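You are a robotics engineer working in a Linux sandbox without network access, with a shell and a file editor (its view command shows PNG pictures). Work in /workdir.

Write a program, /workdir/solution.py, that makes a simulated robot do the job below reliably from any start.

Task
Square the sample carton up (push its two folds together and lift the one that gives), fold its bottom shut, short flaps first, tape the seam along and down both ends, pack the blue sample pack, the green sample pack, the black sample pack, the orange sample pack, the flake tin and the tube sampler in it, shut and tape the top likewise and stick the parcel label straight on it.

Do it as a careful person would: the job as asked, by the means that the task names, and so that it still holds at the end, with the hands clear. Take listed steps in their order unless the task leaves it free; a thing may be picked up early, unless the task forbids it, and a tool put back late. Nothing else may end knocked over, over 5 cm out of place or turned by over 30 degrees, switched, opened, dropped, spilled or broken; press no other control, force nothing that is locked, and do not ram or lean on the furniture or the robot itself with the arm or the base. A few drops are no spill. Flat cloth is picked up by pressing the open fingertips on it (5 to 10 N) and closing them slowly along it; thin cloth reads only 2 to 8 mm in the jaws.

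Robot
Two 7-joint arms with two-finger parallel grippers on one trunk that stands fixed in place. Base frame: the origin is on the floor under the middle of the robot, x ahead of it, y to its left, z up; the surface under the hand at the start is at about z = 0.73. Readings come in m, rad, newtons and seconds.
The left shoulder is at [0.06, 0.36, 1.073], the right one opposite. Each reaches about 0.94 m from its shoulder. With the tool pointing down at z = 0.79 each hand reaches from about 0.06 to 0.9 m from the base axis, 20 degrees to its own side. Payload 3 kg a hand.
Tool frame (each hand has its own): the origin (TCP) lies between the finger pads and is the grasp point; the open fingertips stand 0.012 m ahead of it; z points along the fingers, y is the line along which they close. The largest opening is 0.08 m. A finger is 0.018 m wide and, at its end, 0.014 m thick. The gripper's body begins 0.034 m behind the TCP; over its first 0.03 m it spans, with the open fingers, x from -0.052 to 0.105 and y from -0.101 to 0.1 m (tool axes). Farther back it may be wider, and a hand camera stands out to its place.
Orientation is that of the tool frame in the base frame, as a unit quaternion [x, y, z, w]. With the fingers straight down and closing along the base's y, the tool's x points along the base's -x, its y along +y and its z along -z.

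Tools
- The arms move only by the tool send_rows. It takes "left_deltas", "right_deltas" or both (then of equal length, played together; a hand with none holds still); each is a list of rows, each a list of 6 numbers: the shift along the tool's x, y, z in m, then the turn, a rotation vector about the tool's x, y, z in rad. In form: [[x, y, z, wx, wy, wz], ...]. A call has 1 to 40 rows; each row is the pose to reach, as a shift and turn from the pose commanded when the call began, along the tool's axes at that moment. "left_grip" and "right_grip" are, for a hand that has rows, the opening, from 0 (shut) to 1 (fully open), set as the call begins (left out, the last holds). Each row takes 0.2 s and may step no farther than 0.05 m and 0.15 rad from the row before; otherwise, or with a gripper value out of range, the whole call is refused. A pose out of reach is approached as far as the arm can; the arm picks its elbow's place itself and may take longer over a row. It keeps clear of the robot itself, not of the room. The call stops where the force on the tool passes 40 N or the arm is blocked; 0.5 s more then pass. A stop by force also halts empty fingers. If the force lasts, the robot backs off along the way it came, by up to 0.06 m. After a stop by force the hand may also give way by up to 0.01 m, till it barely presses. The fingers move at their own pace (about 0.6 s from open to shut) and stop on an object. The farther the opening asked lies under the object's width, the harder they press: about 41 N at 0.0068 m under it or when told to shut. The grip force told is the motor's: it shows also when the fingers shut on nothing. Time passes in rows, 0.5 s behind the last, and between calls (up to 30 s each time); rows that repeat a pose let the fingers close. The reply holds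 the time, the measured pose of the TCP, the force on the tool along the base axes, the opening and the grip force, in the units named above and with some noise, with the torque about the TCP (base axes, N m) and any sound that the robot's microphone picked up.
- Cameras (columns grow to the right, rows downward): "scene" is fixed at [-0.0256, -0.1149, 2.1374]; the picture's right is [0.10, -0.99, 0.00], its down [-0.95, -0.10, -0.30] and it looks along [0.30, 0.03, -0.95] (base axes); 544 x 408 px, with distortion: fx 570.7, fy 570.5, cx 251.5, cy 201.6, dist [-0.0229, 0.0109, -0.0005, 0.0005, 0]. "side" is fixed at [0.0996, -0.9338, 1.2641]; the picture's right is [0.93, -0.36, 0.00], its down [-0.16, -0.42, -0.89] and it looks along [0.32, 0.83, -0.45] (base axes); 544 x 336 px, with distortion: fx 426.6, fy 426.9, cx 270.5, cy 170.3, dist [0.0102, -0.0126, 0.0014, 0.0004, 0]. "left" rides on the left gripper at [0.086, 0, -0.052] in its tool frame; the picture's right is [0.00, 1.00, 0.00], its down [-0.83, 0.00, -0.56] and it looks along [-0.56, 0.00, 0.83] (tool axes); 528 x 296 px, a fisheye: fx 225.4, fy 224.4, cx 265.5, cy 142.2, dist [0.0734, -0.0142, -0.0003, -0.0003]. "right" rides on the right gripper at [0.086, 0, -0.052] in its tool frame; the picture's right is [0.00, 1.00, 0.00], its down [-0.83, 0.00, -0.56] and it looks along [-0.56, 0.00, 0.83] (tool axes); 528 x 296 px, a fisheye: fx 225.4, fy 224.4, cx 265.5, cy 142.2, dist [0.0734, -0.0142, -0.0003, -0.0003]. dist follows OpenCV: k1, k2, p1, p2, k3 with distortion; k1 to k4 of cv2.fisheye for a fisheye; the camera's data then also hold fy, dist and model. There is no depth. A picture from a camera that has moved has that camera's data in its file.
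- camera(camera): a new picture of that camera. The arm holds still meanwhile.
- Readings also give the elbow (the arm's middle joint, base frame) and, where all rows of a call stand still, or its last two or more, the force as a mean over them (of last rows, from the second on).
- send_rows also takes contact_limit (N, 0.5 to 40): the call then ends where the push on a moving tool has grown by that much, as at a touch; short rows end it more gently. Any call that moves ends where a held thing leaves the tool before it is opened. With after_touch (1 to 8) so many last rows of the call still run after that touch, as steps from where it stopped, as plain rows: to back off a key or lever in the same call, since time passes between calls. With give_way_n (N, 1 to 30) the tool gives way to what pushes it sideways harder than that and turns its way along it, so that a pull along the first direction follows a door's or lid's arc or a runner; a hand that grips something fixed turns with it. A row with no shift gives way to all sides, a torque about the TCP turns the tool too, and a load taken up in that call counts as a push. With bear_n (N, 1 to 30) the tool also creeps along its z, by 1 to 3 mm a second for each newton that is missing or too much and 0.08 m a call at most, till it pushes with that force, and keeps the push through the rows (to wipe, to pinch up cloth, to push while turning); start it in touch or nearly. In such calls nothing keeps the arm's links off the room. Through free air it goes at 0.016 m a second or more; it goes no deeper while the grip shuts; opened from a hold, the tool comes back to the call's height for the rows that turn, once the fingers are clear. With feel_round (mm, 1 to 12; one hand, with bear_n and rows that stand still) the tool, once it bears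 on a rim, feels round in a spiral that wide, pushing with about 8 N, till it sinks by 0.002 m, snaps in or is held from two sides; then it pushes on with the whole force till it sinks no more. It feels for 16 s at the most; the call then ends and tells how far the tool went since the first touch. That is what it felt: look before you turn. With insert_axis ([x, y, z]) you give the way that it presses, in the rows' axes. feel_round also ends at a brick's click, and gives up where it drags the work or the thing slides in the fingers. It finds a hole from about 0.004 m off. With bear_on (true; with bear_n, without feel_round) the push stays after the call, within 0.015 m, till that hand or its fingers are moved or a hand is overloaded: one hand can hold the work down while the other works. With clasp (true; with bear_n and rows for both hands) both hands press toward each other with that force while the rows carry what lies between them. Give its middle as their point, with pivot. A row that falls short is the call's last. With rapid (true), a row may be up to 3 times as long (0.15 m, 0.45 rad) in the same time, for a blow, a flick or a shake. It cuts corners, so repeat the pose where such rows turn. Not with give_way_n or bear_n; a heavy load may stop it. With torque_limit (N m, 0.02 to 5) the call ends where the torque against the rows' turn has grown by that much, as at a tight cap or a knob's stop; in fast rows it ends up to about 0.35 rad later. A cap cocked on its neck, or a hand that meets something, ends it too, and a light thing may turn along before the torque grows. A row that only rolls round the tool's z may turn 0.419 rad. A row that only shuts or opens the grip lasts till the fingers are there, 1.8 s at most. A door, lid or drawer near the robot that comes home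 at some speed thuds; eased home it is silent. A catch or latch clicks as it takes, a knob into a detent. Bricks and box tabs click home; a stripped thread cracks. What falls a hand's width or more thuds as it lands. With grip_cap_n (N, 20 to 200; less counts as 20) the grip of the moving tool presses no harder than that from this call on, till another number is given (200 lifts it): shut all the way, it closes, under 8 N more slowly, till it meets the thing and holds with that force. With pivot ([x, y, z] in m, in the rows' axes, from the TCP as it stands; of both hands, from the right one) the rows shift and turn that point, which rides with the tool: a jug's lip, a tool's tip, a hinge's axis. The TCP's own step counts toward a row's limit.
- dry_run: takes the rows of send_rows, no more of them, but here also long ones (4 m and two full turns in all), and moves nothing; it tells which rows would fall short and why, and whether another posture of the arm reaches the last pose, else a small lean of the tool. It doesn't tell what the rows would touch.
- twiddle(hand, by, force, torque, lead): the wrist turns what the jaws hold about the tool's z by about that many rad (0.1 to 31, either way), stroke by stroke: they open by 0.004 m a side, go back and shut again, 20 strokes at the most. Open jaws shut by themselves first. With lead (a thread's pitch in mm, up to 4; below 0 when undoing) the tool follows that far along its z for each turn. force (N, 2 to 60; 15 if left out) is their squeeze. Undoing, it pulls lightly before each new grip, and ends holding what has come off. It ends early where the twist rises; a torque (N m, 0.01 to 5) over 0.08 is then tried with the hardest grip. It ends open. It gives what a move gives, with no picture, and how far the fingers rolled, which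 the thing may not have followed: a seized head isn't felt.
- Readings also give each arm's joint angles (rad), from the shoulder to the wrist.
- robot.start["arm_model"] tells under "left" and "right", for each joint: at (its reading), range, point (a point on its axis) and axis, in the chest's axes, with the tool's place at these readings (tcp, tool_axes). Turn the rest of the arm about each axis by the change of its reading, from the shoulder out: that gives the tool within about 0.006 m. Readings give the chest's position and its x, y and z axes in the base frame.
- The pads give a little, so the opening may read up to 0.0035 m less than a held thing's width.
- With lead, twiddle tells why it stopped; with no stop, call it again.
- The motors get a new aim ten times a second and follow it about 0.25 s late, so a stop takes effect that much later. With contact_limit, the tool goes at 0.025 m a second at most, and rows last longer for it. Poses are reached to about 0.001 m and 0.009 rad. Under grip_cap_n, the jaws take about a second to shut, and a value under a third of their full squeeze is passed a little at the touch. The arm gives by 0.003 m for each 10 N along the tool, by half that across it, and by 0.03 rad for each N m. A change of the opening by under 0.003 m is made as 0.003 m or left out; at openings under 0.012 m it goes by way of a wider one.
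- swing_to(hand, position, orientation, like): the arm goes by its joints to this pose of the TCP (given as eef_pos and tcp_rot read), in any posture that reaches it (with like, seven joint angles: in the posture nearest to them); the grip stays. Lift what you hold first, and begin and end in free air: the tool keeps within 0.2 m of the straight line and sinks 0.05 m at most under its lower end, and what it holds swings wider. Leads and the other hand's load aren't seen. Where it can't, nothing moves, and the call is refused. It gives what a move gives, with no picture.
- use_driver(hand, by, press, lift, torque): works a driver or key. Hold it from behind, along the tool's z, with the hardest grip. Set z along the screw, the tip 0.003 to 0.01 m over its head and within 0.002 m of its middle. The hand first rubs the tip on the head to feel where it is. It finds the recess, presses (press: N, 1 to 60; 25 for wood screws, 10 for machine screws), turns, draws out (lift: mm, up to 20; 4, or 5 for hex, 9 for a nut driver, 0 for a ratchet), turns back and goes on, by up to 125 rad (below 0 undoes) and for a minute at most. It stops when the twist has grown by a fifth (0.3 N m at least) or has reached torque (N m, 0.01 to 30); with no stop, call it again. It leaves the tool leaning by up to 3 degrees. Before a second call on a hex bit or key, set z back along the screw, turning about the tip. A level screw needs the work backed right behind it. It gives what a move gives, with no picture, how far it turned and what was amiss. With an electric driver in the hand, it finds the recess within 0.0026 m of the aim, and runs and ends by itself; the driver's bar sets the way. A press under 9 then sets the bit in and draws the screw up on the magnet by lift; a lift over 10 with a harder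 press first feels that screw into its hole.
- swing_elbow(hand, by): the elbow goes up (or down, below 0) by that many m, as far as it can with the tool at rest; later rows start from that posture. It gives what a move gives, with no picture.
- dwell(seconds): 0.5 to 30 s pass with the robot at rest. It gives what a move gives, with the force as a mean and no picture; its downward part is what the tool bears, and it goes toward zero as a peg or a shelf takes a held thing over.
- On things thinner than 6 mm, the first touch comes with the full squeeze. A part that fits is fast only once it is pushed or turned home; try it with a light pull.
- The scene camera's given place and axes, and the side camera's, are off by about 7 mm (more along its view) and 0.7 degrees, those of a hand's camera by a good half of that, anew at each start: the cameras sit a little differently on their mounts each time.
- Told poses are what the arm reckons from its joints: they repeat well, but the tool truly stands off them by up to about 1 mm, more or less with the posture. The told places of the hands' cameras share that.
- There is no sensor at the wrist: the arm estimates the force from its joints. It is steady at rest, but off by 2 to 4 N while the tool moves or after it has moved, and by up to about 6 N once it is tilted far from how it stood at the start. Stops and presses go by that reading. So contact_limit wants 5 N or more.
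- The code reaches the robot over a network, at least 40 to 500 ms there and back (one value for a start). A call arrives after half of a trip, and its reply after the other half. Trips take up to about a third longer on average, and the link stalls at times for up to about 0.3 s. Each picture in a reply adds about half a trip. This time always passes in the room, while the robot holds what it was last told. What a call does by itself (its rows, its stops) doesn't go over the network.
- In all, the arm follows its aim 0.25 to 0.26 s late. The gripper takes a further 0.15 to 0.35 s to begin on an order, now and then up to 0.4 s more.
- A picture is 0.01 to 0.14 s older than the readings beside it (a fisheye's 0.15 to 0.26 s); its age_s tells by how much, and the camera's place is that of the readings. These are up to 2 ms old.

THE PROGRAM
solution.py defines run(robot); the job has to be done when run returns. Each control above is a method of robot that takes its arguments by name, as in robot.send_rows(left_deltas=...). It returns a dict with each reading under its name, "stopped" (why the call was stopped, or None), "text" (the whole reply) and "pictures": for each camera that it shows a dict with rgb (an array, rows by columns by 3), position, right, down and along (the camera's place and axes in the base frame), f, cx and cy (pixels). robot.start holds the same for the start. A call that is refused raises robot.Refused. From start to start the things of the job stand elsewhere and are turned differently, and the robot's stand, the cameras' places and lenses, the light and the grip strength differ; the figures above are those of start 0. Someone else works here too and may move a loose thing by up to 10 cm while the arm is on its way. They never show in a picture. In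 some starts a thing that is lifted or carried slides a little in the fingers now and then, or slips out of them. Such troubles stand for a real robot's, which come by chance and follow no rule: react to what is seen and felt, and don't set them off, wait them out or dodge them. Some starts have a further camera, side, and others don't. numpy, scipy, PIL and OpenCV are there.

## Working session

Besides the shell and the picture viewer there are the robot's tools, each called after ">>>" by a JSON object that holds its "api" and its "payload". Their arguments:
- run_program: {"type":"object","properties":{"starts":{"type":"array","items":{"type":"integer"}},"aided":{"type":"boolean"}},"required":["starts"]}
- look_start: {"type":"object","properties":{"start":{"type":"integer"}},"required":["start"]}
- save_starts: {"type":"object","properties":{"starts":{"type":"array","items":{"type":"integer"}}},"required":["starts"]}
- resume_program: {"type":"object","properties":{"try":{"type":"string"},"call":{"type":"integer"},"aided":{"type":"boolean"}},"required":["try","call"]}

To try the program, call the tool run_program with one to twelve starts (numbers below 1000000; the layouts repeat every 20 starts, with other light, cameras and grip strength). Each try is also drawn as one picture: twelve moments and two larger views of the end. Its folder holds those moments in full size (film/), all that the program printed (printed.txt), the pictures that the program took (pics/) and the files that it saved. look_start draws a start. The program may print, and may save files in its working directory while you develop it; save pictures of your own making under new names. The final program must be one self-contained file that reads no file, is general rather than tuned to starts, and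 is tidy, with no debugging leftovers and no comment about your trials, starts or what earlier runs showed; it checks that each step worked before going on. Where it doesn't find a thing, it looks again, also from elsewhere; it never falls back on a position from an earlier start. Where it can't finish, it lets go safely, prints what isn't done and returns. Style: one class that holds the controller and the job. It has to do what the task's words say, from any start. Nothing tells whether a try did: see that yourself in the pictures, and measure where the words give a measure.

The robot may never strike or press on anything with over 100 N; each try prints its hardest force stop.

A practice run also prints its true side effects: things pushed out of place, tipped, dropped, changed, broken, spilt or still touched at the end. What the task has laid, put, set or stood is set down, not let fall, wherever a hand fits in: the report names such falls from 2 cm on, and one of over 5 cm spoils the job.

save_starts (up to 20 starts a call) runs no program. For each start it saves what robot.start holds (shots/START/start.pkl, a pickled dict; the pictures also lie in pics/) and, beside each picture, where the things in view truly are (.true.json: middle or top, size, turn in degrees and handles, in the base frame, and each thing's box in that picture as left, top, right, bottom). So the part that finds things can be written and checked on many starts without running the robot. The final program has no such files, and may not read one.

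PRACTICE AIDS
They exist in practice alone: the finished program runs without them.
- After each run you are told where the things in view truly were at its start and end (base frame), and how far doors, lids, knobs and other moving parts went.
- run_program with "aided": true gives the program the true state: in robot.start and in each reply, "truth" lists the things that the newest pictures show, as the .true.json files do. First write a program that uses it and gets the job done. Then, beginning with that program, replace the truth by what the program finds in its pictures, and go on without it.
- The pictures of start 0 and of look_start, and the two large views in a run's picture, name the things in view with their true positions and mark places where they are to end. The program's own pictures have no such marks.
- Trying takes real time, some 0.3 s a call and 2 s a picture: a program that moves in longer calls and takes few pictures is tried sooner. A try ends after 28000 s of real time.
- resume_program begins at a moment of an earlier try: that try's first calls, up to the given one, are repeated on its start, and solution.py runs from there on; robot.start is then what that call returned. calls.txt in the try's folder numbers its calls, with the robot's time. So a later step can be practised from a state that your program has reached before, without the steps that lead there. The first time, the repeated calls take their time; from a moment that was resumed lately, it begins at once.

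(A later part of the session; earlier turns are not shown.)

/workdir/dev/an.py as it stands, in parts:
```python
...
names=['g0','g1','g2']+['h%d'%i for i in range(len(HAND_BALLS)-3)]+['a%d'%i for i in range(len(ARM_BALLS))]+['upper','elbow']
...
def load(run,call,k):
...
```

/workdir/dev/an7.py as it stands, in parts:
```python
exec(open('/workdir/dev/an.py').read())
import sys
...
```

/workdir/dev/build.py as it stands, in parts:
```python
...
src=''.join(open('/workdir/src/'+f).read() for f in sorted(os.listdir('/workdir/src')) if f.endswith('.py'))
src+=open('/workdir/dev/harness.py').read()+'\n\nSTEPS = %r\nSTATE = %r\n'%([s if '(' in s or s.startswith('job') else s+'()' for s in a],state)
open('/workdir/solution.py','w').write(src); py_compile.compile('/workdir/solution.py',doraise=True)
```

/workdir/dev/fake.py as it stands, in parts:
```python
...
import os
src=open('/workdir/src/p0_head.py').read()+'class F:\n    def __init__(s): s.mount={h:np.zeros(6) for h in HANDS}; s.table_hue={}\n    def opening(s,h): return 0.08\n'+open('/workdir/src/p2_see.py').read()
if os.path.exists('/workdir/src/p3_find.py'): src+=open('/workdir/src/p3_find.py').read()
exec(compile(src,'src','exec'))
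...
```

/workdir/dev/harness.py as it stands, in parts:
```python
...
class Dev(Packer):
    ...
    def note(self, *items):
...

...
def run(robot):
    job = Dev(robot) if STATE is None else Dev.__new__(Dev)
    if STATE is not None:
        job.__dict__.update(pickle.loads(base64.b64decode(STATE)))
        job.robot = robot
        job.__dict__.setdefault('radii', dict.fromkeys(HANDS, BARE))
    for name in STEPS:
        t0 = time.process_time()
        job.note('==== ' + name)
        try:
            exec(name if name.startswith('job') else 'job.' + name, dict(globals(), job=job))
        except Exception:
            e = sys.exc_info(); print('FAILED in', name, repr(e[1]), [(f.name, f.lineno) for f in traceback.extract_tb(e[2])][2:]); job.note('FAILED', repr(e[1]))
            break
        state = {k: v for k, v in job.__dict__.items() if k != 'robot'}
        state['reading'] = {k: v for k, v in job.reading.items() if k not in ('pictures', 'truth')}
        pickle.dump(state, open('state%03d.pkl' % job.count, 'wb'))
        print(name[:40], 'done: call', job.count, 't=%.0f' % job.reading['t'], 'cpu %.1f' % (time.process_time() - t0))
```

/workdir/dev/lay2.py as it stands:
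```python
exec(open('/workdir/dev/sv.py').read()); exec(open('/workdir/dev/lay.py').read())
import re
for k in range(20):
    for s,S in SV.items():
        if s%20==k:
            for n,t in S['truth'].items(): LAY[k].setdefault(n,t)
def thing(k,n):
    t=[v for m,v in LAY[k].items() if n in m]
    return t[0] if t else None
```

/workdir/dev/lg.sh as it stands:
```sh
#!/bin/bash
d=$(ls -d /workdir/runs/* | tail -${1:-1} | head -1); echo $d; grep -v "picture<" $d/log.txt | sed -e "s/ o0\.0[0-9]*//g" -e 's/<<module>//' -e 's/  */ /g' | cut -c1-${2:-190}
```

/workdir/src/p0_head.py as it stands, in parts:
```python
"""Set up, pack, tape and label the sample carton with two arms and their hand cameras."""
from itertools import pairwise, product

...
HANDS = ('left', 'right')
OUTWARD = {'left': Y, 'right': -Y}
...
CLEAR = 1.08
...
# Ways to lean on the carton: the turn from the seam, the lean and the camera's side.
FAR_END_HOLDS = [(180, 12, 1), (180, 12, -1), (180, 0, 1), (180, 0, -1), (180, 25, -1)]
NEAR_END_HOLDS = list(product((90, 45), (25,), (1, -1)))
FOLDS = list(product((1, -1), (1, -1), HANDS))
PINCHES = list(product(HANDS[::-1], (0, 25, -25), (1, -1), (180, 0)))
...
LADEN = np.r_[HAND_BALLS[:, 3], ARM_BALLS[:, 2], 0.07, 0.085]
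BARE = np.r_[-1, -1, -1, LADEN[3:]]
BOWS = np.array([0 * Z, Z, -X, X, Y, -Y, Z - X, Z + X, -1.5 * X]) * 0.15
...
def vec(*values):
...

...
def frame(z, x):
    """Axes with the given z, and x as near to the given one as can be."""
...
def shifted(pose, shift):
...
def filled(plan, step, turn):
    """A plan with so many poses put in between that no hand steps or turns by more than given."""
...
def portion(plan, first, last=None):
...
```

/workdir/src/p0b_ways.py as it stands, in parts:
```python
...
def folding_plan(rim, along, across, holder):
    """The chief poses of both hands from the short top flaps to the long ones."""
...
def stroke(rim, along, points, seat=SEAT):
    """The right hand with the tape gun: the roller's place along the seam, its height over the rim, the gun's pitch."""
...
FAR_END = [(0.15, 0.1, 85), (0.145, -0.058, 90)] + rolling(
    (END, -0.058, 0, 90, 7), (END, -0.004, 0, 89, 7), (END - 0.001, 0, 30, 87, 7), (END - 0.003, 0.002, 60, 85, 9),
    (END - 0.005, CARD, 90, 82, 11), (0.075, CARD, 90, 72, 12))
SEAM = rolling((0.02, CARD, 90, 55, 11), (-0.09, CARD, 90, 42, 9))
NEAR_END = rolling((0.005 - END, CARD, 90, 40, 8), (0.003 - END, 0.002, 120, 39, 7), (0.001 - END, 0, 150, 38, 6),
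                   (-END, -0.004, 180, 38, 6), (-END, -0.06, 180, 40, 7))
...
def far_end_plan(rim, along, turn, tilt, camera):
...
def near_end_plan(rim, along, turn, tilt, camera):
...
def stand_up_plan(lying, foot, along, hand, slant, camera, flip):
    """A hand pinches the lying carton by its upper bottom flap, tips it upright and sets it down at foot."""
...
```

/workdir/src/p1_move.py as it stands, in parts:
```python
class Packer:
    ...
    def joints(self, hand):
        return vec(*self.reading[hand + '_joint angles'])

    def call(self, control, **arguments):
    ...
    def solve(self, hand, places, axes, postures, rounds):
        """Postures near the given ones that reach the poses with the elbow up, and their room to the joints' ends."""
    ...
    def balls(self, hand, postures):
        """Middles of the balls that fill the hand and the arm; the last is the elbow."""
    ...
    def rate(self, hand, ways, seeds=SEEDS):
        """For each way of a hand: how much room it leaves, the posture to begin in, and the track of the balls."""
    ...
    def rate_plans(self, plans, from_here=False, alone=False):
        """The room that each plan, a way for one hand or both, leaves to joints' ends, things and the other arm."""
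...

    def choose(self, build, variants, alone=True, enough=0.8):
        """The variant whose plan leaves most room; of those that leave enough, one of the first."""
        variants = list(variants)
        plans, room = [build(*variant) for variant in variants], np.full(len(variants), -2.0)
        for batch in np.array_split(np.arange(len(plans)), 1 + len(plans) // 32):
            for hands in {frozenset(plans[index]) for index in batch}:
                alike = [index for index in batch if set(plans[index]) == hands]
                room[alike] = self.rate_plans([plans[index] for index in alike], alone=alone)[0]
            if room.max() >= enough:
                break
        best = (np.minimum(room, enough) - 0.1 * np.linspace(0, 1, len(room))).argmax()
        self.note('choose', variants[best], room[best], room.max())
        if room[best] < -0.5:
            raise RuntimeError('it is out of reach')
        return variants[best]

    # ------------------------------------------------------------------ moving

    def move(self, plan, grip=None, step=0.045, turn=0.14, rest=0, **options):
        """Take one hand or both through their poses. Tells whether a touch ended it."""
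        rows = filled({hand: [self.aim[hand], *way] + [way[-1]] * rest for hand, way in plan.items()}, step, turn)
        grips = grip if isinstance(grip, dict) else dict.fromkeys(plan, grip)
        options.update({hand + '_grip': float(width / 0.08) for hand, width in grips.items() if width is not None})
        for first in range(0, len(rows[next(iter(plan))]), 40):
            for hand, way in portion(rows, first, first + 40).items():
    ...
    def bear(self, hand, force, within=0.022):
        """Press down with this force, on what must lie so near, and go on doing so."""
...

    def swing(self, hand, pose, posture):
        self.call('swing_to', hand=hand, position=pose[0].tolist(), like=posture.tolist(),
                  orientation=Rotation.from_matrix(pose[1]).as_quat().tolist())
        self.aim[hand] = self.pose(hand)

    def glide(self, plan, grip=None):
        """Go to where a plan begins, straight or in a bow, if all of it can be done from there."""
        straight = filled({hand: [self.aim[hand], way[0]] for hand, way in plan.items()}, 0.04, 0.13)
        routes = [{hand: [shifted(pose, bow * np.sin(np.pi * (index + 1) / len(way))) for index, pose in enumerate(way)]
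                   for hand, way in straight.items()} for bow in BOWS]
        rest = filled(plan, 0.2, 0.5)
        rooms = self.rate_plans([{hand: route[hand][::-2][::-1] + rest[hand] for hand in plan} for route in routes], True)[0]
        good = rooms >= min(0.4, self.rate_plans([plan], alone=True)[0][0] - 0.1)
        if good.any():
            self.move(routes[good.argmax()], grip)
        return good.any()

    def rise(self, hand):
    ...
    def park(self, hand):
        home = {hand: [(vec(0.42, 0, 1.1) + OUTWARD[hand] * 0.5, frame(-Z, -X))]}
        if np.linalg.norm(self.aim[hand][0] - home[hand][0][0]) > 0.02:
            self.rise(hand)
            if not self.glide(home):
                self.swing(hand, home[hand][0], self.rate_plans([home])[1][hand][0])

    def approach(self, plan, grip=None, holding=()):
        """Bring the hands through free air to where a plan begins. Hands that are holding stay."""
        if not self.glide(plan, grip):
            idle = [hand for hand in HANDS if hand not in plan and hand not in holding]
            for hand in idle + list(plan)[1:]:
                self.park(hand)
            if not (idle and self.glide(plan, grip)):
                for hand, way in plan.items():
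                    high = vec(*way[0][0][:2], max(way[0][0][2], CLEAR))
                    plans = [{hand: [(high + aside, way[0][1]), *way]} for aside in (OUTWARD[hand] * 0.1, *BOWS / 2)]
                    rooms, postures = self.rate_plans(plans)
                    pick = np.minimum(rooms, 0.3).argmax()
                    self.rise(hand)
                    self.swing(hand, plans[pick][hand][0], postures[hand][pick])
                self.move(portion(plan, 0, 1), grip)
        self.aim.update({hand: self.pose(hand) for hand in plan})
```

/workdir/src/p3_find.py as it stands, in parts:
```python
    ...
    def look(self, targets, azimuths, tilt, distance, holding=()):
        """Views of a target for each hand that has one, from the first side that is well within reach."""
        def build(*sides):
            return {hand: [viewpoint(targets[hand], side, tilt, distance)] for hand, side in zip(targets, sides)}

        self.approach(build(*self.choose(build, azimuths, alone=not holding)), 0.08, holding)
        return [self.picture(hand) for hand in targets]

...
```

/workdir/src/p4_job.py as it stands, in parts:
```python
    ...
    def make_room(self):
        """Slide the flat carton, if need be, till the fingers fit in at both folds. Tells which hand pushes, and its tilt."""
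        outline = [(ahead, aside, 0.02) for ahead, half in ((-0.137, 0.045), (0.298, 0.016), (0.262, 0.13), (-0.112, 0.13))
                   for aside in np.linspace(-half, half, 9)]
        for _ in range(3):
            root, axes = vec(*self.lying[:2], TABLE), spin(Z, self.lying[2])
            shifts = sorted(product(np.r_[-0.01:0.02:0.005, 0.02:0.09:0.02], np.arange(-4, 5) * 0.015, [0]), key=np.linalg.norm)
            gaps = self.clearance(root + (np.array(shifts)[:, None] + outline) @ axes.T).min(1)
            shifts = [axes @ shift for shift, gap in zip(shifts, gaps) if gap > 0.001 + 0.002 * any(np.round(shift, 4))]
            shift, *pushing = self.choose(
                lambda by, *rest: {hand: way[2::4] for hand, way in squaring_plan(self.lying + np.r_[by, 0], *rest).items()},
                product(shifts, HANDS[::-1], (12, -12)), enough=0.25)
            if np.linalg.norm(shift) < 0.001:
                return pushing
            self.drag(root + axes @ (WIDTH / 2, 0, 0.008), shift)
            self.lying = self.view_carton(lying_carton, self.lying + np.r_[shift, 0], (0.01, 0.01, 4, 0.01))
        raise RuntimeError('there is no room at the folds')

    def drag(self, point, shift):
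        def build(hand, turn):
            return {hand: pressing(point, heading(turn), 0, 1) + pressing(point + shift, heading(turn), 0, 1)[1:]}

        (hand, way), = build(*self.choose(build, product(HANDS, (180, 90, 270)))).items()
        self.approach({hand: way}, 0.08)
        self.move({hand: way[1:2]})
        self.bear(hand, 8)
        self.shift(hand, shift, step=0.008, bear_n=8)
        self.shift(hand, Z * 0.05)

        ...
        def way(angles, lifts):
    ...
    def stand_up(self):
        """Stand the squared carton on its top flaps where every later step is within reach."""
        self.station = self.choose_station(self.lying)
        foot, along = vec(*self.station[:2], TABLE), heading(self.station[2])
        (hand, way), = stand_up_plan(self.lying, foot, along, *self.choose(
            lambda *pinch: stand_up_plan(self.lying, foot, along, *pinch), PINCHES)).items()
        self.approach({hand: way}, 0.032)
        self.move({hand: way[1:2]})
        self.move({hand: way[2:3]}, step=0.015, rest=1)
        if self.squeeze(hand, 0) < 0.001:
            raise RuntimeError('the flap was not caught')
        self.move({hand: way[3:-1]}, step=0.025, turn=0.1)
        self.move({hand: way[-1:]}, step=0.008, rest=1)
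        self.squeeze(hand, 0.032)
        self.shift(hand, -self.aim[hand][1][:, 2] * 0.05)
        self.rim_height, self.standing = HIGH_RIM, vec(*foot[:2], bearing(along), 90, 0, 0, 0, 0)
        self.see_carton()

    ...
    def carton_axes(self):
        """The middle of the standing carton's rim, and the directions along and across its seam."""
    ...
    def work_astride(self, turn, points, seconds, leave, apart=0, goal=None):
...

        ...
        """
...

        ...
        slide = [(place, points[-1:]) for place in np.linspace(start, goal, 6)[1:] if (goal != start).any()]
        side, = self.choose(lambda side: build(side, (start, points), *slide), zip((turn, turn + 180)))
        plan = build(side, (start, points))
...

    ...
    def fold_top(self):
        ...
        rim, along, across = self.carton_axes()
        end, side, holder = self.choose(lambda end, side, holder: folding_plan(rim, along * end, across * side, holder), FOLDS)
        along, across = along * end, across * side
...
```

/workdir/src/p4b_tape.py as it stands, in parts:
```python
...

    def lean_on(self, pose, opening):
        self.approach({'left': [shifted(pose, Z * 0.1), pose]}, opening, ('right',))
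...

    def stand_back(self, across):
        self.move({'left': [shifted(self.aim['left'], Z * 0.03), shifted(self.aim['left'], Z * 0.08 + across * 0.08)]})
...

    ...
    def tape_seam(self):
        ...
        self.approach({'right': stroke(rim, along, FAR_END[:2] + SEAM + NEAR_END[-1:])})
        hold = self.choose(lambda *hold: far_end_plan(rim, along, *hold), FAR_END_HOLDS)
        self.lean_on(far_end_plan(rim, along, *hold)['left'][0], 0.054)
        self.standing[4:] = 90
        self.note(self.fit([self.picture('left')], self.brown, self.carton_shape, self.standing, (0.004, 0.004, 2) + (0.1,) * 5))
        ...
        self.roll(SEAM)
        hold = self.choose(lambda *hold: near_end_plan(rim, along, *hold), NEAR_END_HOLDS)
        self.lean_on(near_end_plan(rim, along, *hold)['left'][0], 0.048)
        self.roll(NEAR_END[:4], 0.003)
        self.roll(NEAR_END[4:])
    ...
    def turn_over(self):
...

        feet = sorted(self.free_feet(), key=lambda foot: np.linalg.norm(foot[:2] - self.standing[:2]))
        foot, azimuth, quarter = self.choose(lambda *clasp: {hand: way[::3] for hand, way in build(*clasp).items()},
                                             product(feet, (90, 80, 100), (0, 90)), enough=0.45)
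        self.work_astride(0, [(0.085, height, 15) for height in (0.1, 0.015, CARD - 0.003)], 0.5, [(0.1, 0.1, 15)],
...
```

View /workdir/runs/056_start6/film.png

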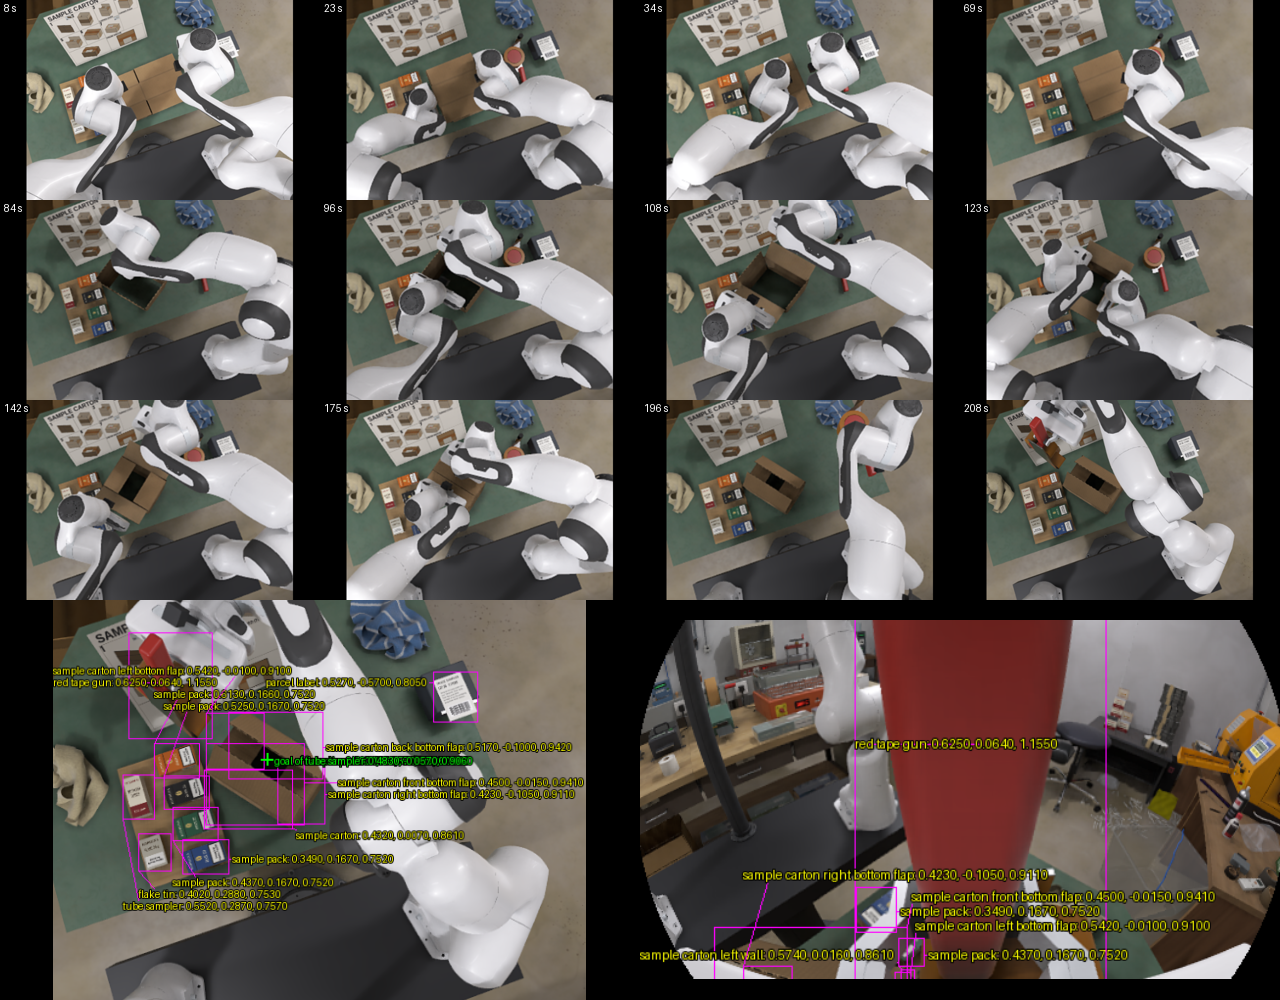

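```bash
cd /workdir && cat dev/an.py && ls runs/056_start6 runs/056_start6/pics | head -60 && tail -5 runs/056_start6/calls.txt | cut -c1-600
```

```text
exec(open('/workdir/dev/pl.py').read())
names=['g0','g1','g2']+['h%d'%i for i in range(len(HAND_BALLS)-3)]+['a%d'%i for i in range(len(ARM_BALLS))]+['upper','elbow']
def explain(f,plan):
    tr={}; rooms={}
    for h in plan:
        room,post,t=f.rate(h,[plan[h]]); tr[h]=t[:,0]; rooms[h]=room[0]
    out=[]
    if len(tr)==2:
        for i,(l,r) in enumerate(zip(tr['left'],tr['right'])):
            g=np.linalg.norm(l[:,None]-r[None],axis=2)-BARE-BARE[:,None]; a,b=np.unravel_index(g.argmin(),g.shape)
            out.append('%d:%s-%s %.0f'%(i,names[a],names[b],g.min()*1000))
    return {h:round(v,2) for h,v in rooms.items()},out
def load(run,call,k):
    f=Packer(FakeRobot(k)); f.__dict__.update(pickle.load(open('/workdir/runs/%s/state%03d.pkl'%(run,call),'rb'))); f.note=print; return f
def detail(f,plan):
    for h,way in plan.items():
        room,post,t=f.rate(h,[way]); q=post; s=[]
        for (p,a) in way:
            q,sl=f.solve(h,p[None],a[None],q,12); b=f.balls(h,q)[0]; g=f.clearance(b)-BARE
            s.append('%.2f/%s%.0f'%(sl[0],names[g.argmin()],g.min()*1000))
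        print('  ',h,round(room[0],2),' '.join(s))
    print('  ',explain(f,plan)[1])
runs/056_start6:
calls.txt
film
film.png
log.txt
pics
printed.txt
shot035.pkl
shot036.pkl
shot044.pkl
shot045.pkl
shot059.pkl
shot060.pkl
shot063.pkl
shot066.pkl
shot069.pkl
shot071.pkl
solution.py
state036.pkl
state045.pkl
state060.pkl

runs/056_start6/pics:
034_right.json
034_right.png
049_left.json
049_left.png
050_right.json
050_right.png
061_left.json
061_left.png
062_right.json
062_right.png
083_left.json
083_left.png
084_right.json
084_right.png
088_right.json
088_right.png
091_right.json
091_right.png
095_right.json
095_right.png
097_left.json
097_left.png
69 196.2 s camera
70 200.1 s send_rows
71 200.1 s camera
72 203.4 s send_rows
73 207.7 s send_rows
```

```bash
cd /workdir && cat dev/pl.py && python3 - <<'E'
import re
s=open('dev/harness.py').read()
s=s.replace("""job.note('FAILED', repr(e[1]))
            break
""","""job.note('FAILED', repr(e[1]))
            name = None
""").replace("""        print(name[:40], 'done""","""        if name is None: break
        print(name[:40], 'done""")
open('dev/harness.py','w').write(s)
E
cat > /tmp/a.py <<'E'
exec(open('/workdir/dev/an.py').read())
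f=load('056_start6',60,6)
f.standing=vec(0.4838,-0.0562,38.57,90,45,80,45,80)
f.radii['right']=LADEN; f.things.pop('gun')
rim,along,across=f.carton_axes()
def put(hand,way):
    room,q,_=f.rate(hand,[way]); f.reading[hand+'_joint angles']=list(q[0]); f.aim[hand]=way[0]; print(hand,room,q.round(2))
put('left',[(vec(0.42,0.5,1.1),frame(-Z,-X))])
put('right',stroke(rim,along,FAR_END[:2]+SEAM+NEAR_END[-1:]))
for hold in FAR_END_HOLDS:
    pose=far_end_plan(rim,along,*hold)['left'][0]
    plan={'left':[shifted(pose,Z*0.1),pose]}
    straight = filled({hand: [f.aim[hand], way[0]] for hand, way in plan.items()}, 0.04, 0.13)
    routes = [{hand: [shifted(pose, bow * np.sin(np.pi * (index + 1) / len(way))) for index, pose in enumerate(way)] for hand, way in straight.items()} for bow in BOWS]
    rest = filled(plan, 0.2, 0.5)
    print(hold, f.rate_plans([{hand: route[hand][::-2][::-1] + rest[hand] for hand in plan} for route in routes], True)[0].round(2), f.rate_plans([plan],alone=True)[0], f.rate_plans([plan])[0], f.rate_plans([plan])[1]['left'].round(2))
print(f.arms['left']['range'])
E
python3 /tmp/a.py
```

```text
import pickle,numpy as np,time,os
_g={}; exec(open('/workdir/dev/lay2.py').read(),_g); LAY,thing,SV=_g['LAY'],_g['thing'],_g['SV']
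parts=[f for f in sorted(os.listdir('/workdir/src')) if f.endswith('.py')]
exec(compile(''.join(open('/workdir/src/'+f).read() for f in parts),'src','exec'))
np.set_printoptions(precision=3,suppress=True,linewidth=220)
class FakeRobot:
    def __init__(s,k): s.start=pickle.load(open(f'/workdir/shots/{k}/start.pkl','rb'))
def fake(k):
    f=Packer(FakeRobot(k)); r=vec(*LAY[k]['sample carton']['centre'][:2],0.73)
    if k==4: r=vec(0.437,0,0.73)
    b=thing(k,'board') or dict(centre=r+vec(-0.01,0.255,0),yaw=-90); bc=vec(*b['centre'][:2],0.73)
    l=thing(k,'leaflet') or dict(centre=vec(bc[0]+0.305,r[1],0),yaw=-90); d=heading(l['yaw']+90); up=unit(d*0.135+Z*0.265)
    f.things['leaflet']=block(vec(*l['centre'][:2],0.8625)-d*0.029,(heading(l['yaw']),np.cross(up,heading(l['yaw'])),up),(0.42,0.004,0.297))[None]
    f.things['goods']=level_block(*bc[:2],b['yaw'],0.73,(0.22,0.33,0.038))[None]
    g=thing(k,'gun') or dict(handles=[r+vec(-0.085,-0.36,0)],yaw=0); h=vec(*g['handles'][0][:2],0.756); ex=heading(g['yaw']); ey=np.cross(Z,ex)
    f.things['gun']=np.array([level_block(*(h+ex*0.13+ey*0.026)[:2],g['yaw']+a,0.73,(0.102,0.06,0.055)) for a in(0,60,120)]+[level_block(*(h+ex*0.09)[:2],g['yaw'],0.73,(0.3,0.04,0.045))])
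    t=thing(k,'label'); f.things['feeder']=level_block(t['centre'][0]+0.02,t['centre'][1],0,0.73,(0.14,0.12,0.075))[None]
    return f,bc,h
def fm(r): return ' '.join('   .' if v<-1.5 else '%4.1f'%v for v in r)

def fake2(k):
    f=Packer(FakeRobot(k)); c=LAY[k]['sample carton']; g=thing(k,'gun'); b=thing(k,'board'); l=thing(k,'leaflet'); t=thing(k,'label')
    f.lying=vec(*c['centre'][:2],c['yaw'],2)
    if k==4: f.lying[:2]=(0.581,-0.03) if 0 else c['centre'][:2]
    h=vec(*g['handles'][0][:2],0)+spin(Z,g['yaw'])@DISC
    lf=vec(*l['centre'][:2],0)-heading(l['yaw']+90)*0.0965 if l else vec(b['centre'][0]+0.23,f.lying[1]-0.05,0)
    f.places=dict(board=vec(*b['centre'][:2],b['yaw']+90),gun=vec(*h[:2],g['yaw']),label=vec(t['centre'][0]-0.008,t['centre'][1],t['yaw']+90),leaflet=vec(*lf[:2],l['yaw']+90 if l else 0))
    f.mark_things(); f.note=print
    return f
left [1.] [[-0.45 -0.52  0.07  2.51  0.04  1.15 -0.4 ]]
right [1.] [[0.17 0.66 0.2  1.24 1.35 1.85 1.15]]
(180, 12, 1) [ 0.62  0.63  0.35 -0.35  0.58  0.69  0.69 -0.34  0.07] [0.943] [0.943] [[ 0.9   0.17  0.06  1.96 -0.25  1.04  1.77]]
(180, 12, -1) [ 1.    1.    0.51 -1.33  1.    1.    1.   -0.48  0.21] [1.] [1.] [[ 0.58  0.19  0.4   1.95 -0.32  1.06 -1.33]]
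(180, 0, 1) [ 1.    1.    0.47 -0.73  1.    1.    1.   -0.58  0.15] [1.] [1.] [[ 0.79  0.16  0.11  1.97 -0.02  1.01  1.59]]
(180, 0, -1) [ 1.    1.    0.46 -1.66  1.    1.    1.   -0.09  0.15] [1.] [1.] [[ 0.58  0.17  0.34  1.97 -0.07  1.01 -1.52]]
(180, 25, -1) [ 0.47  0.47  0.47 -1.    0.47  0.47  0.47 -0.46  0.27] [1.] [0.467] [[ 0.65  0.22  0.41  1.93 -0.57  1.15 -1.15]]
[[-2.862  2.862]
 [-1.728  1.728]
 [-2.862  2.862]
 [ 0.105  3.037]
 [-2.862  2.862]
 [-0.576  3.124]
 [-3.648  2.077]]
```

```bash
cd /workdir && python3 - <<'E'
s=open('src/p1_move.py').read()
a=s.index('    def choose('); b=s.index('    # ------------------------------------------------------------------ moving')
s=s[:a]+'''    def rank(self, build, variants, alone=True, enough=0.8):
        """The few variants whose plans leave most room; of those that leave enough, the first ones."""
        variants = list(variants)
        plans, room = [build(*variant) for variant in variants], np.full(len(variants), -2.0)
        for batch in np.array_split(np.arange(len(plans)), 1 + len(plans) // 32):
            for hands in {frozenset(plans[index]) for index in batch}:
                alike = [index for index in batch if set(plans[index]) == hands]
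                room[alike] = self.rate_plans([plans[index] for index in alike], alone=alone)[0]
            if room.max() >= enough:
                break
        order = np.argsort(0.1 * np.linspace(0, 1, len(room)) - np.minimum(room, enough))[:4]
        self.note('rank', variants[order[0]], room[order])
        if room[order[0]] < -0.5:
            raise RuntimeError('it is out of reach')
        return [variants[index] for index in order if room[index] >= min(0.4, room[order[0]])]

'''+s[b:]
a=s.index('    def swing('); b=s.index('    def glide(')
s=s[:a]+'''    def swing(self, hand, way):
        """Go by the joints to a place over the start of a way, in a posture from which all of it can be done."""
        high = vec(*way[0][0][:2], max(way[0][0][2], CLEAR))
        plans = [{hand: [(high + aside, way[0][1]), *way]} for aside in (OUTWARD[hand] * 0.1, *BOWS / 2)]
        rooms, postures = self.rate_plans(plans)
        self.rise(hand)
        for pick in np.argsort(-np.minimum(rooms, 0.3), kind='stable')[:6]:
            place, axes = plans[pick][hand][0]
            with suppress(self.robot.Refused):
                self.call('swing_to', hand=hand, position=place.tolist(), like=postures[hand][pick].tolist(),
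                          orientation=Rotation.from_matrix(axes).as_quat().tolist())
                self.aim[hand] = self.pose(hand)
                return
        raise RuntimeError('the arm found no way')

'''+s[b:]
s=s.replace("""                self.swing(hand, home[hand][0], self.rate_plans([home])[1][hand][0])
""","""                self.swing(hand, home[hand])
                self.move(home)
""")
a=s.index('                for hand, way in plan.items():\n                    high')
s=s[:a]+'''                for hand, way in plan.items():
                    self.swing(hand, way)
                self.move(portion(plan, 0, 1), grip)

    def begin(self, build, variants, grip=None, holding=()):
        """Bring the hands to the start of the best variant of a plan, rather one that needs no swing. Gives that plan."""
        plans = [build(*variant) for variant in self.rank(build, variants, alone=not holding)]
        for plan in plans[:-1] and plans:
            if self.glide(plan, grip):
                return plan
        self.approach(plans[0], grip, holding)
        return plans[0]

'''
s=s.replace("""            self.move(routes[good.argmax()], grip)
""","""            self.move(routes[good.argmax()], grip)
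            self.aim.update({hand: self.pose(hand) for hand in plan})
""")
s=s.replace("for plan in plans[:-1] and plans:","for plan in plans:")
open('src/p1_move.py','w').write(s)

s=open('src/p0_head.py').read()
s=s.replace("from itertools","from contextlib import suppress\nfrom itertools")
s=s.replace("FAR_END_HOLDS = [(180, 12, 1), (180, 12, -1),","FAR_END_HOLDS = [(180, 12, 1), (180, 12, -1),")
open('src/p0_head.py','w').write(s)

s=open('src/p3_find.py').read()
s=s.replace("self.approach(build(*self.choose(build, azimuths, alone=not holding)), 0.08, holding)","self.begin(build, azimuths, 0.08, holding)")
open('src/p3_find.py','w').write(s)

s=open('src/p4_job.py').read()
s=s.replace("shift, *pushing = self.choose(","shift, *pushing = self.rank(").replace("product(shifts, HANDS[::-1], (12, -12)), enough=0.25)","product(shifts, HANDS[::-1], (12, -12)), enough=0.25)[0]")
s=s.replace("""        (hand, way), = build(*self.choose(build, product(HANDS, (180, 90, 270)))).items()
        self.approach({hand: way}, 0.08)
""","""        (hand, way), = self.begin(build, product(HANDS, (180, 90, 270)), 0.08).items()
""")
s=s.replace("""        (hand, way), = stand_up_plan(self.lying, foot, along, *self.choose(
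            lambda *pinch: stand_up_plan(self.lying, foot, along, *pinch), PINCHES)).items()
        self.approach({hand: way}, 0.032)
""","""        (hand, way), = self.begin(partial(stand_up_plan, self.lying, foot, along), PINCHES, 0.032).items()
""")
s=s.replace("side, = self.choose(lambda side: build(side, (start, points), *slide), zip((turn, turn + 180)))","side, = self.rank(lambda side: build(side, (start, points), *slide), zip((turn, turn + 180)))[0]")
s=s.replace("end, side, holder = self.choose(lambda end, side, holder: folding_plan(rim, along * end, across * side, holder), FOLDS)","end, side, holder = self.rank(lambda end, side, holder: folding_plan(rim, along * end, across * side, holder), FOLDS)[0]")
open('src/p4_job.py','w').write(s)
s=open('src/p0_head.py').read()
s=s.replace("from itertools","from functools import partial\nfrom itertools")
open('src/p0_head.py','w').write(s)

s=open('src/p4b_tape.py').read()
a=s.index('    def lean_on('); b=s.index('    def stand_back(')
s=s[:a]+'''    def lean_on(self, plan, holds, opening):
        """The left hand comes down on the carton in one of the ways that leave room for the gun, and bears on it."""
        def build(*hold):
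            pose = plan(*hold)['left'][0]
            return {'left': [shifted(pose, Z * 0.1), pose]}

        self.move(self.begin(build, self.rank(plan, holds), opening, ('right',)), step=0.012)
        self.bear('left', 22)

'''+s[b:]
s=s.replace("""        hold = self.choose(lambda *hold: far_end_plan(rim, along, *hold), FAR_END_HOLDS)
        self.lean_on(far_end_plan(rim, along, *hold)['left'][0], 0.054)
""","""        self.lean_on(partial(far_end_plan, rim, along), FAR_END_HOLDS, 0.054)
""")
s=s.replace("""        hold = self.choose(lambda *hold: near_end_plan(rim, along, *hold), NEAR_END_HOLDS)
        self.lean_on(near_end_plan(rim, along, *hold)['left'][0], 0.048)
""","""        self.lean_on(partial(near_end_plan, rim, along), NEAR_END_HOLDS, 0.048)
""")
s=s.replace("foot, azimuth, quarter = self.choose(","foot, azimuth, quarter = self.rank(").replace("(0, 90)), enough=0.45)","(0, 90)), enough=0.45)[0]")
open('src/p4b_tape.py','w').write(s)
E
grep -n "choose(" src/*.py; python3 dev/build.py -r 056_start6 60 tape_seam turn_over
```

```text
(no output)
```

>>> {"api": "resume_program", "payload": {"try": "056_start6", "call": 60, "aided": true}}

```text
start 6: the program ran to its end; ended at 204 s after 13 calls; force stops 0; side effects: wj gun is still touched; picture: runs/057_start6/film.png
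truly, at the start (base frame, m): sample carton middle [0.462, -0.043, 0.732], turned -86.0 degrees; sample pack middle [0.351, 0.16, 0.752], turned 0.0 degrees; sample carton inside top [0.417, -0.046, 0.813], turned -86.0 degrees; sample pack middle [0.439, 0.16, 0.752], turned 0.0 degrees; sample pack middle [0.527, 0.16, 0.752], turned 0.0 degrees; sample pack middle [0.615, 0.16, 0.752], turned 0.0 degrees; flake tin middle [0.402, 0.282, 0.753], turned -90.0 degrees; tube sampler middle [0.552, 0.282, 0.757], turned -90.0 degrees; parcel label middle [0.527, -0.57, 0.805], turned -89.0 degrees; sample board middle [0.482, 0.212, 0.735], turned -90.0 degrees; sample carton back top flap middle [0.564, -0.196, 0.741], turned to 0.1 degrees (shut 90.0, open 0.0); sample carton back wall middle [0.473, -0.202, 0.741], turned to 178.0 degrees (shut 90.0, open 0.0); red tape gun middle [0.509, -0.404, 0.759], turned -8.0 degrees; sample carton right wall middle [0.475, -0.237, 0.735], turned to 2.0 degrees (shut 90.0, open 0.0); muslin middle [0.663, 0.44, 0.752], its own corners [[0.67, 0.476, 0.731], [0.763, 0.472, 0.75], [0.599, 0.44, 0.772], [0.529, 0.456, 0.735]], 20% lying open; sample carton back bottom flap middle [0.382, -0.209, 0.741], turned to 0.1 degrees (shut 90.0, open 0.0)
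truly, at the end (base frame, m): sample carton middle [0.432, 0.006, 0.861], turned -141.0 degrees; sample pack middle [0.349, 0.167, 0.752], turned 0.0 degrees; sample carton inside top [0.483, -0.058, 0.906], turned -141.0 degrees; sample pack middle [0.437, 0.167, 0.752], turned 0.0 degrees; sample pack middle [0.525, 0.167, 0.752], turned 0.0 degrees; sample pack middle [0.613, 0.166, 0.752], turned 0.0 degrees; flake tin middle [0.402, 0.288, 0.753], turned -90.0 degrees; tube sampler middle [0.552, 0.287, 0.757], turned -90.0 degrees; parcel label middle [0.527, -0.57, 0.805], turned -89.0 degrees; red tape gun middle [0.631, 0.06, 1.156], turned 44.0 degrees; sample carton left bottom flap middle [0.542, -0.011, 0.91], turned to 87.0 degrees (shut 90.0, open 0.0); sample carton front bottom flap middle [0.45, -0.016, 0.941], turned to 43.8 degrees (shut 90.0, open 0.0); sample carton back bottom flap middle [0.516, -0.101, 0.942], turned to 41.9 degrees (shut 90.0, open 0.0); sample carton left wall middle [0.574, 0.014, 0.861], turned to 89.5 degrees (shut 90.0, open 0.0); sample carton right bottom flap middle [0.423, -0.106, 0.91], turned to 86.8 degrees (shut 90.0, open 0.0); sample carton back wall middle [0.533, -0.123, 0.861], turned to 90.5 degrees (shut 90.0, open 0.0)
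truly, parts that move: sample carton back top flap turns from 90 (shut) to 0 (open) degrees: 0.1 at the start, 0.1 to 1.8 on the way, 1.8 at the end; sample carton back wall turns from 90 (shut) to 0 (open) degrees: 178 at the start, 90.1 to 178 on the way, 90.5 at the end; sample carton right wall turns from 90 (shut) to 0 (open) degrees: 2 at the start, 2 to 89.9 on the way, 89.5 at the end; sample carton back bottom flap turns from 90 (shut) to 0 (open) degrees: 0.1 at the start, -104.4 to 84.8 on the way, 41.9 at the end; sample carton right bottom flap turns from 90 (shut) to 0 (open) degrees: 0 at the start, 0 to 133.6 on the way, 86.8 at the end; sample carton left bottom flap turns from 90 (shut) to 0 (open) degrees: 0.1 at the start, 0.1 to 134.5 on the way, 87 at the end; sample carton left wall turns from 90 (shut) to 0 (open) degrees: 89.1 at the start, 83 to 89.9 on the way, 89.5 at the end; sample carton left top flap turns from 90 (shut) to 0 (open) degrees: 0.1 at the start, 0.1 to 0.1 on the way, 0.1 at the end
FAILED in tape_seam() RuntimeError('it is out of reach') [('tape_seam', 1171), ('lean_on', 1138), ('begin', 601), ('rank', 509)]
```

```bash
cd /workdir; dev/lg.sh 1 200 | tail -n +10
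```

```text
#67 191s take_gun<tape_seam r p[ 0.4569 -0.413 0.807 ] F[-2.3 -1. -3.6] 
#68 194s take_gun<tape_seam r p[ 0.4559 -0.4139 1.1065] F[-1.5 -0.5 -3.9] 
 T gun=[0.508,-0.404,1.109],-8.0,0,inhand[0.04330.-0.0027]
rank (120, 240) [1. 1. 1. 1.]
#70 197s glide<begin<look l p[0.4149 0.0508 1.1151] F[-0.1 -0.5 -0.5] 
 T gun=[0.508,-0.404,1.109],-8.0,0,inhand[0.04360.0001-0.0026]
refit [ 0.4838 -0.0562 38.2848 91.0932 44.0796 76.7403 48.7158 88.6284] 0.877
#72 201s glide<park<tape_seam l p[0.4213 0.5007 1.1002] F[-1. -1. -1.] 
#73 204s glide<approach<tape_seam r p[0.6121 0.0477 1.2039] F[-3.3 -0.4 -3.8] 
rank (180, 12, 1) [1. 1. 0.5764 0.5764]
rank (180, 0, 1) [-0.8476 -0.8476 -1.6175 -1.6175]
FAILED RuntimeError('it is out of reach')
```

```bash
cd /workdir && cat > /tmp/a.py <<'E'
exec(open('/workdir/dev/an.py').read())
f=load('057_start6',73,6)
rim,along,across=f.carton_axes()
print(f.joints('right'),f.reading['right_elbow'],f.joints('left'))
way=stroke(rim,along,FAR_END[:2]+SEAM+NEAR_END[-1:])
room,q,t=f.rate('right',[way]); print(room,q,t[0,0,-1])
room,q,t=f.rate('right',[way],f.joints('right')[None]); print(room,q,t[0,0,-1])
for hold in FAR_END_HOLDS:
    plan=far_end_plan(rim,along,*hold)
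    room,q,t=f.rate('left',[plan['left'][:1]]); l=t[0,0]
    r=f.balls('right',f.joints('right')[None])[0]
    g=np.linalg.norm(l[:,None]-r[None],axis=2)-LADEN-BARE[:,None]; a,b=np.unravel_index(g.argmin(),g.shape)
    print(hold,names[a],names[b],g.min(), f.rate_plans([plan])[0], f.rate_plans([plan])[1]['right'])
    pose=shifted(plan['left'][0],Z*0.1)
    room,q,t=f.rate('left',[[pose]]); l=t[0,0]
    g=np.linalg.norm(l[:,None]-r[None],axis=2)-LADEN-BARE[:,None]; a,b=np.unravel_index(g.argmin(),g.shape)
    print('   high',names[a],names[b],g.min())
print(r.round(3)[-9:])
E
python3 /tmp/a.py
```

```text
[-2.363 -0.766  2.372  1.258  1.901  2.19   1.159] [0.2871, -0.2171, 1.2601] [-0.141 -0.529 -0.206  2.506 -0.11   1.157 -0.283]
[1.] [[0.165 0.654 0.216 1.25  1.341 1.843 1.152]] [ 0.31  -0.3    1.275]
[1.] [[-2.308 -0.812  2.263  1.261  1.994  2.237  1.186]] [ 0.285 -0.206  1.252]
(180, 12, 1) h16 elbow 0.020929842912954 [1.] [[0.224 0.865 0.146 1.252 1.294 1.813 1.016]]
   high h16 a5 -0.0635248894249654
(180, 12, -1) h16 elbow 0.02092984615709024 [1.] [[0.224 0.865 0.146 1.252 1.294 1.813 1.016]]
   high h16 a5 -0.0635248876681848
(180, 0, 1) h16 a5 0.030322532785315402 [0.576] [[0.224 0.865 0.146 1.252 1.294 1.813 1.016]]
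   high h16 a5 -0.04042742894857596
(180, 0, -1) h16 a5 0.030322535366129798 [0.576] [[0.224 0.865 0.146 1.252 1.294 1.813 1.016]]
   high h16 a5 -0.04042742406742523
(180, 25, -1) h16 elbow -0.0034100377579497007 [0.375] [[0.224 0.865 0.146 1.252 1.294 1.813 1.016]]
   high h16 elbow -0.06301545193573696
[[ 0.761 -0.14   1.205]
 [ 0.675 -0.166  1.232]
 [ 0.693 -0.151  1.304]
 [ 0.628 -0.151  1.331]
 [ 0.564 -0.157  1.322]
 [ 0.486 -0.167  1.302]
 [ 0.404 -0.173  1.303]
 [ 0.153 -0.268  1.21 ]
 [ 0.287 -0.217  1.26 ]]
```

View /workdir/runs/057_start6/film.png

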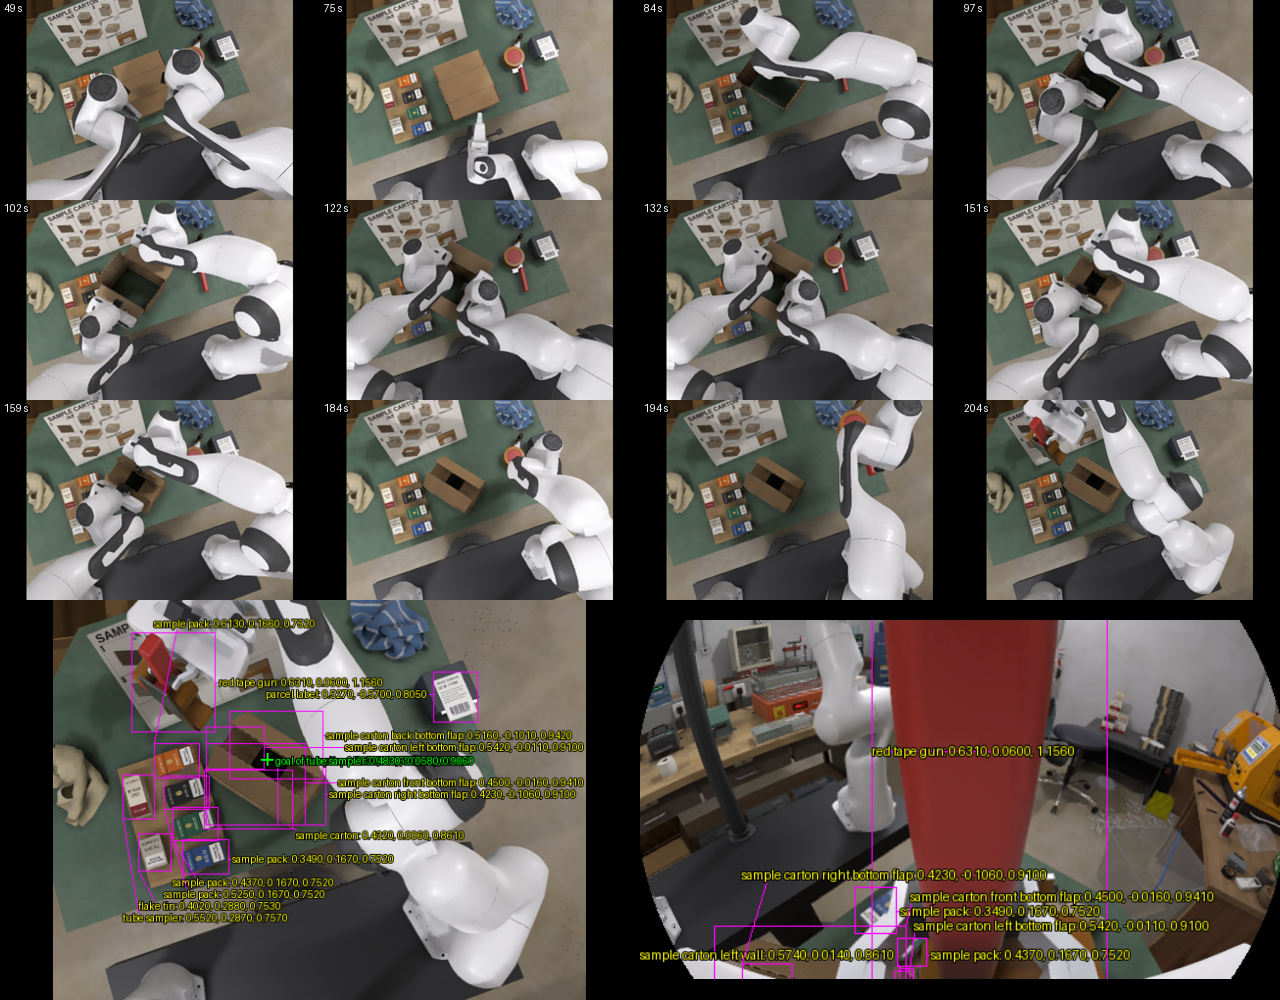

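```bash
cd /workdir && cat > /tmp/a.py <<'E'
import pickle,glob,numpy as np
for p in sorted(glob.glob('/workdir/runs/0[45]*/state*.pkl')):
    s=pickle.load(open(p,'rb')); r=s['reading']
    print(p[14:], r['left_joint angles'], r['right_joint angles'], np.round(r['right_eef_pos'],2))
E
python3 /tmp/a.py; ls runs/057_start6 runs/057_start6/pics | head -50; cat runs/057_start6/pics/$(ls runs/057_start6/pics | head -1) | head -c 600
```

```text
041_start6/state009.pkl [0.429, -0.073, 0.297, 2.272, 0.028, 0.937, -0.693] [0.407, -0.394, -0.183, 2.606, -0.096, 0.925, -1.189] [ 0.45 -0.27  1.02]
045_start6/state009.pkl [0.429, -0.073, 0.297, 2.272, 0.028, 0.937, -0.693] [0.407, -0.394, -0.183, 2.606, -0.096, 0.925, -1.189] [ 0.45 -0.27  1.02]
046_start6/state009.pkl [0.429, -0.073, 0.297, 2.272, 0.028, 0.937, -0.693] [0.407, -0.394, -0.183, 2.606, -0.096, 0.925, -1.189] [ 0.45 -0.27  1.02]
047_start6/state009.pkl [0.429, -0.073, 0.297, 2.272, 0.028, 0.937, -0.693] [0.407, -0.394, -0.183, 2.606, -0.096, 0.925, -1.189] [ 0.45 -0.27  1.02]
047_start6/state036.pkl [0.524, -0.227, 0.244, 2.304, 0.065, 1.058, -0.321] [0.337, -0.513, 0.124, 2.615, 0.059, 1.042, -0.632] [ 0.4  -0.19  1.06]
048_start6/state009.pkl [0.429, -0.073, 0.297, 2.272, 0.028, 0.937, -0.693] [0.407, -0.394, -0.183, 2.606, -0.096, 0.925, -1.189] [ 0.45 -0.27  1.02]
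048_start6/state024.pkl [0.595, -0.18, 0.19, 2.29, 0.035, 1.031, -0.286] [0.33, -0.525, 0.108, 2.625, 0.051, 1.044, -0.648] [ 0.4  -0.2   1.06]
048_start6/state036.pkl [0.586, -0.326, 0.222, 2.272, 0.079, 1.185, -0.279] [-0.173, -0.778, 0.532, 2.531, 0.37, 1.337, -0.915] [ 0.37 -0.2   1.12]
048_start6/state044.pkl [0.686, -0.333, 0.12, 2.299, 0.045, 1.169, -0.267] [0.49, -0.649, 0.014, 2.552, 0.01, 1.241, -0.55] [ 0.37 -0.19  1.12]
052_start6/state061.pkl [0.386, 0.014, 0.562, 2.443, -0.993, 0.396, 1.859] [0.782, 0.26, -0.354, 1.997, 0.45, 1.365, -2.955] [ 0.49 -0.08  0.97]
053_start6/state059.pkl [0.867, -0.33, -0.047, 2.306, -0.01, 1.164, -0.223] [0.525, -0.653, -0.014, 2.564, -0.01, 1.232, -0.527] [ 0.37 -0.19  1.12]
056_start6/state036.pkl [0.553, -0.26, 0.155, 2.217, 0.042, 1.178, -0.356] [-0.354, -0.651, 0.7, 2.398, 0.417, 1.295, -0.934] [ 0.42 -0.17  1.12]
056_start6/state045.pkl [0.538, -0.255, 0.168, 2.215, 0.045, 1.18, -0.36] [-0.356, -0.644, 0.703, 2.403, 0.415, 1.283, -0.934] [ 0.42 -0.17  1.12]
056_start6/state060.pkl [0.396, -0.271, 0.297, 2.234, 0.08, 1.166, -0.405] [-0.482, -0.717, 0.803, 2.398, 0.511, 1.321, -0.997] [ 0.42 -0.17  1.12]
057_start6/state073.pkl [-0.141, -0.529, -0.206, 2.506, -0.11, 1.157, -0.283] [-2.363, -0.766, 2.372, 1.258, 1.901, 2.19, 1.159] [0.61 0.05 1.2 ]
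runs/057_start6:
calls.txt
film
film.png
log.txt
pics
printed.txt
shot063.pkl
shot066.pkl
shot069.pkl
shot071.pkl
solution.py
state073.pkl

runs/057_start6/pics:
085_right.json
085_right.png
089_right.json
089_right.png
092_right.json
092_right.png
096_right.json
096_right.png
098_left.json
098_left.png
{"position": [0.3721, -0.2441, 1.1685], "right": [-0.8647, 0.5023, 0.0044], "down": [0.416, 0.7112, 0.5668], "along": [0.2816, 0.4919, -0.8239], "f": 225.4, "cx": 265.5, "cy": 142.2, "fy": 224.4, "dist": [0.0734, -0.0142, -0.0003, -0.0003], "model": "fisheye", "age_s": 0.185}
```

```bash
cd /workdir && python3 - <<'E'
s=open('src/p1_move.py').read()
s=s.replace('''    def glide(self, plan, grip=None):
        """Go to where a plan begins, straight or in a bow, if all of it can be done from there."""
''','''    def lift_elbows(self, hands):
        """Elbows drift aside as the arms move; the plans count on their being up."""
        for hand in hands:
            now, (place, axes) = self.joints(hand)[None], self.pose(hand)
            best = self.solve(hand, place[None], axes[None], now, 30)[0]
            if abs(best - now)[0, 2] > 0.25:
                self.note('elbow', now, best)
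                self.call('swing_elbow', hand=hand, by=0.004 + float(np.ptp(self.balls(hand, np.r_[now, best])[:, -1, 2])))
                self.note('elbow', self.joints(hand))

    def glide(self, plan, grip=None):
        """Go to where a plan begins, straight or in a bow, if all of it can be done from there."""
        self.lift_elbows(plan)
''')
s=s.replace("""            self.move(routes[good.argmax()], grip)
""","""            self.move(routes[good.argmax()], grip)
            self.lift_elbows(plan)
""")
open('src/p1_move.py','w').write(s)
E
python3 dev/build.py -r 056_start6 60 tape_seam turn_over
```

```text
(no output)
```

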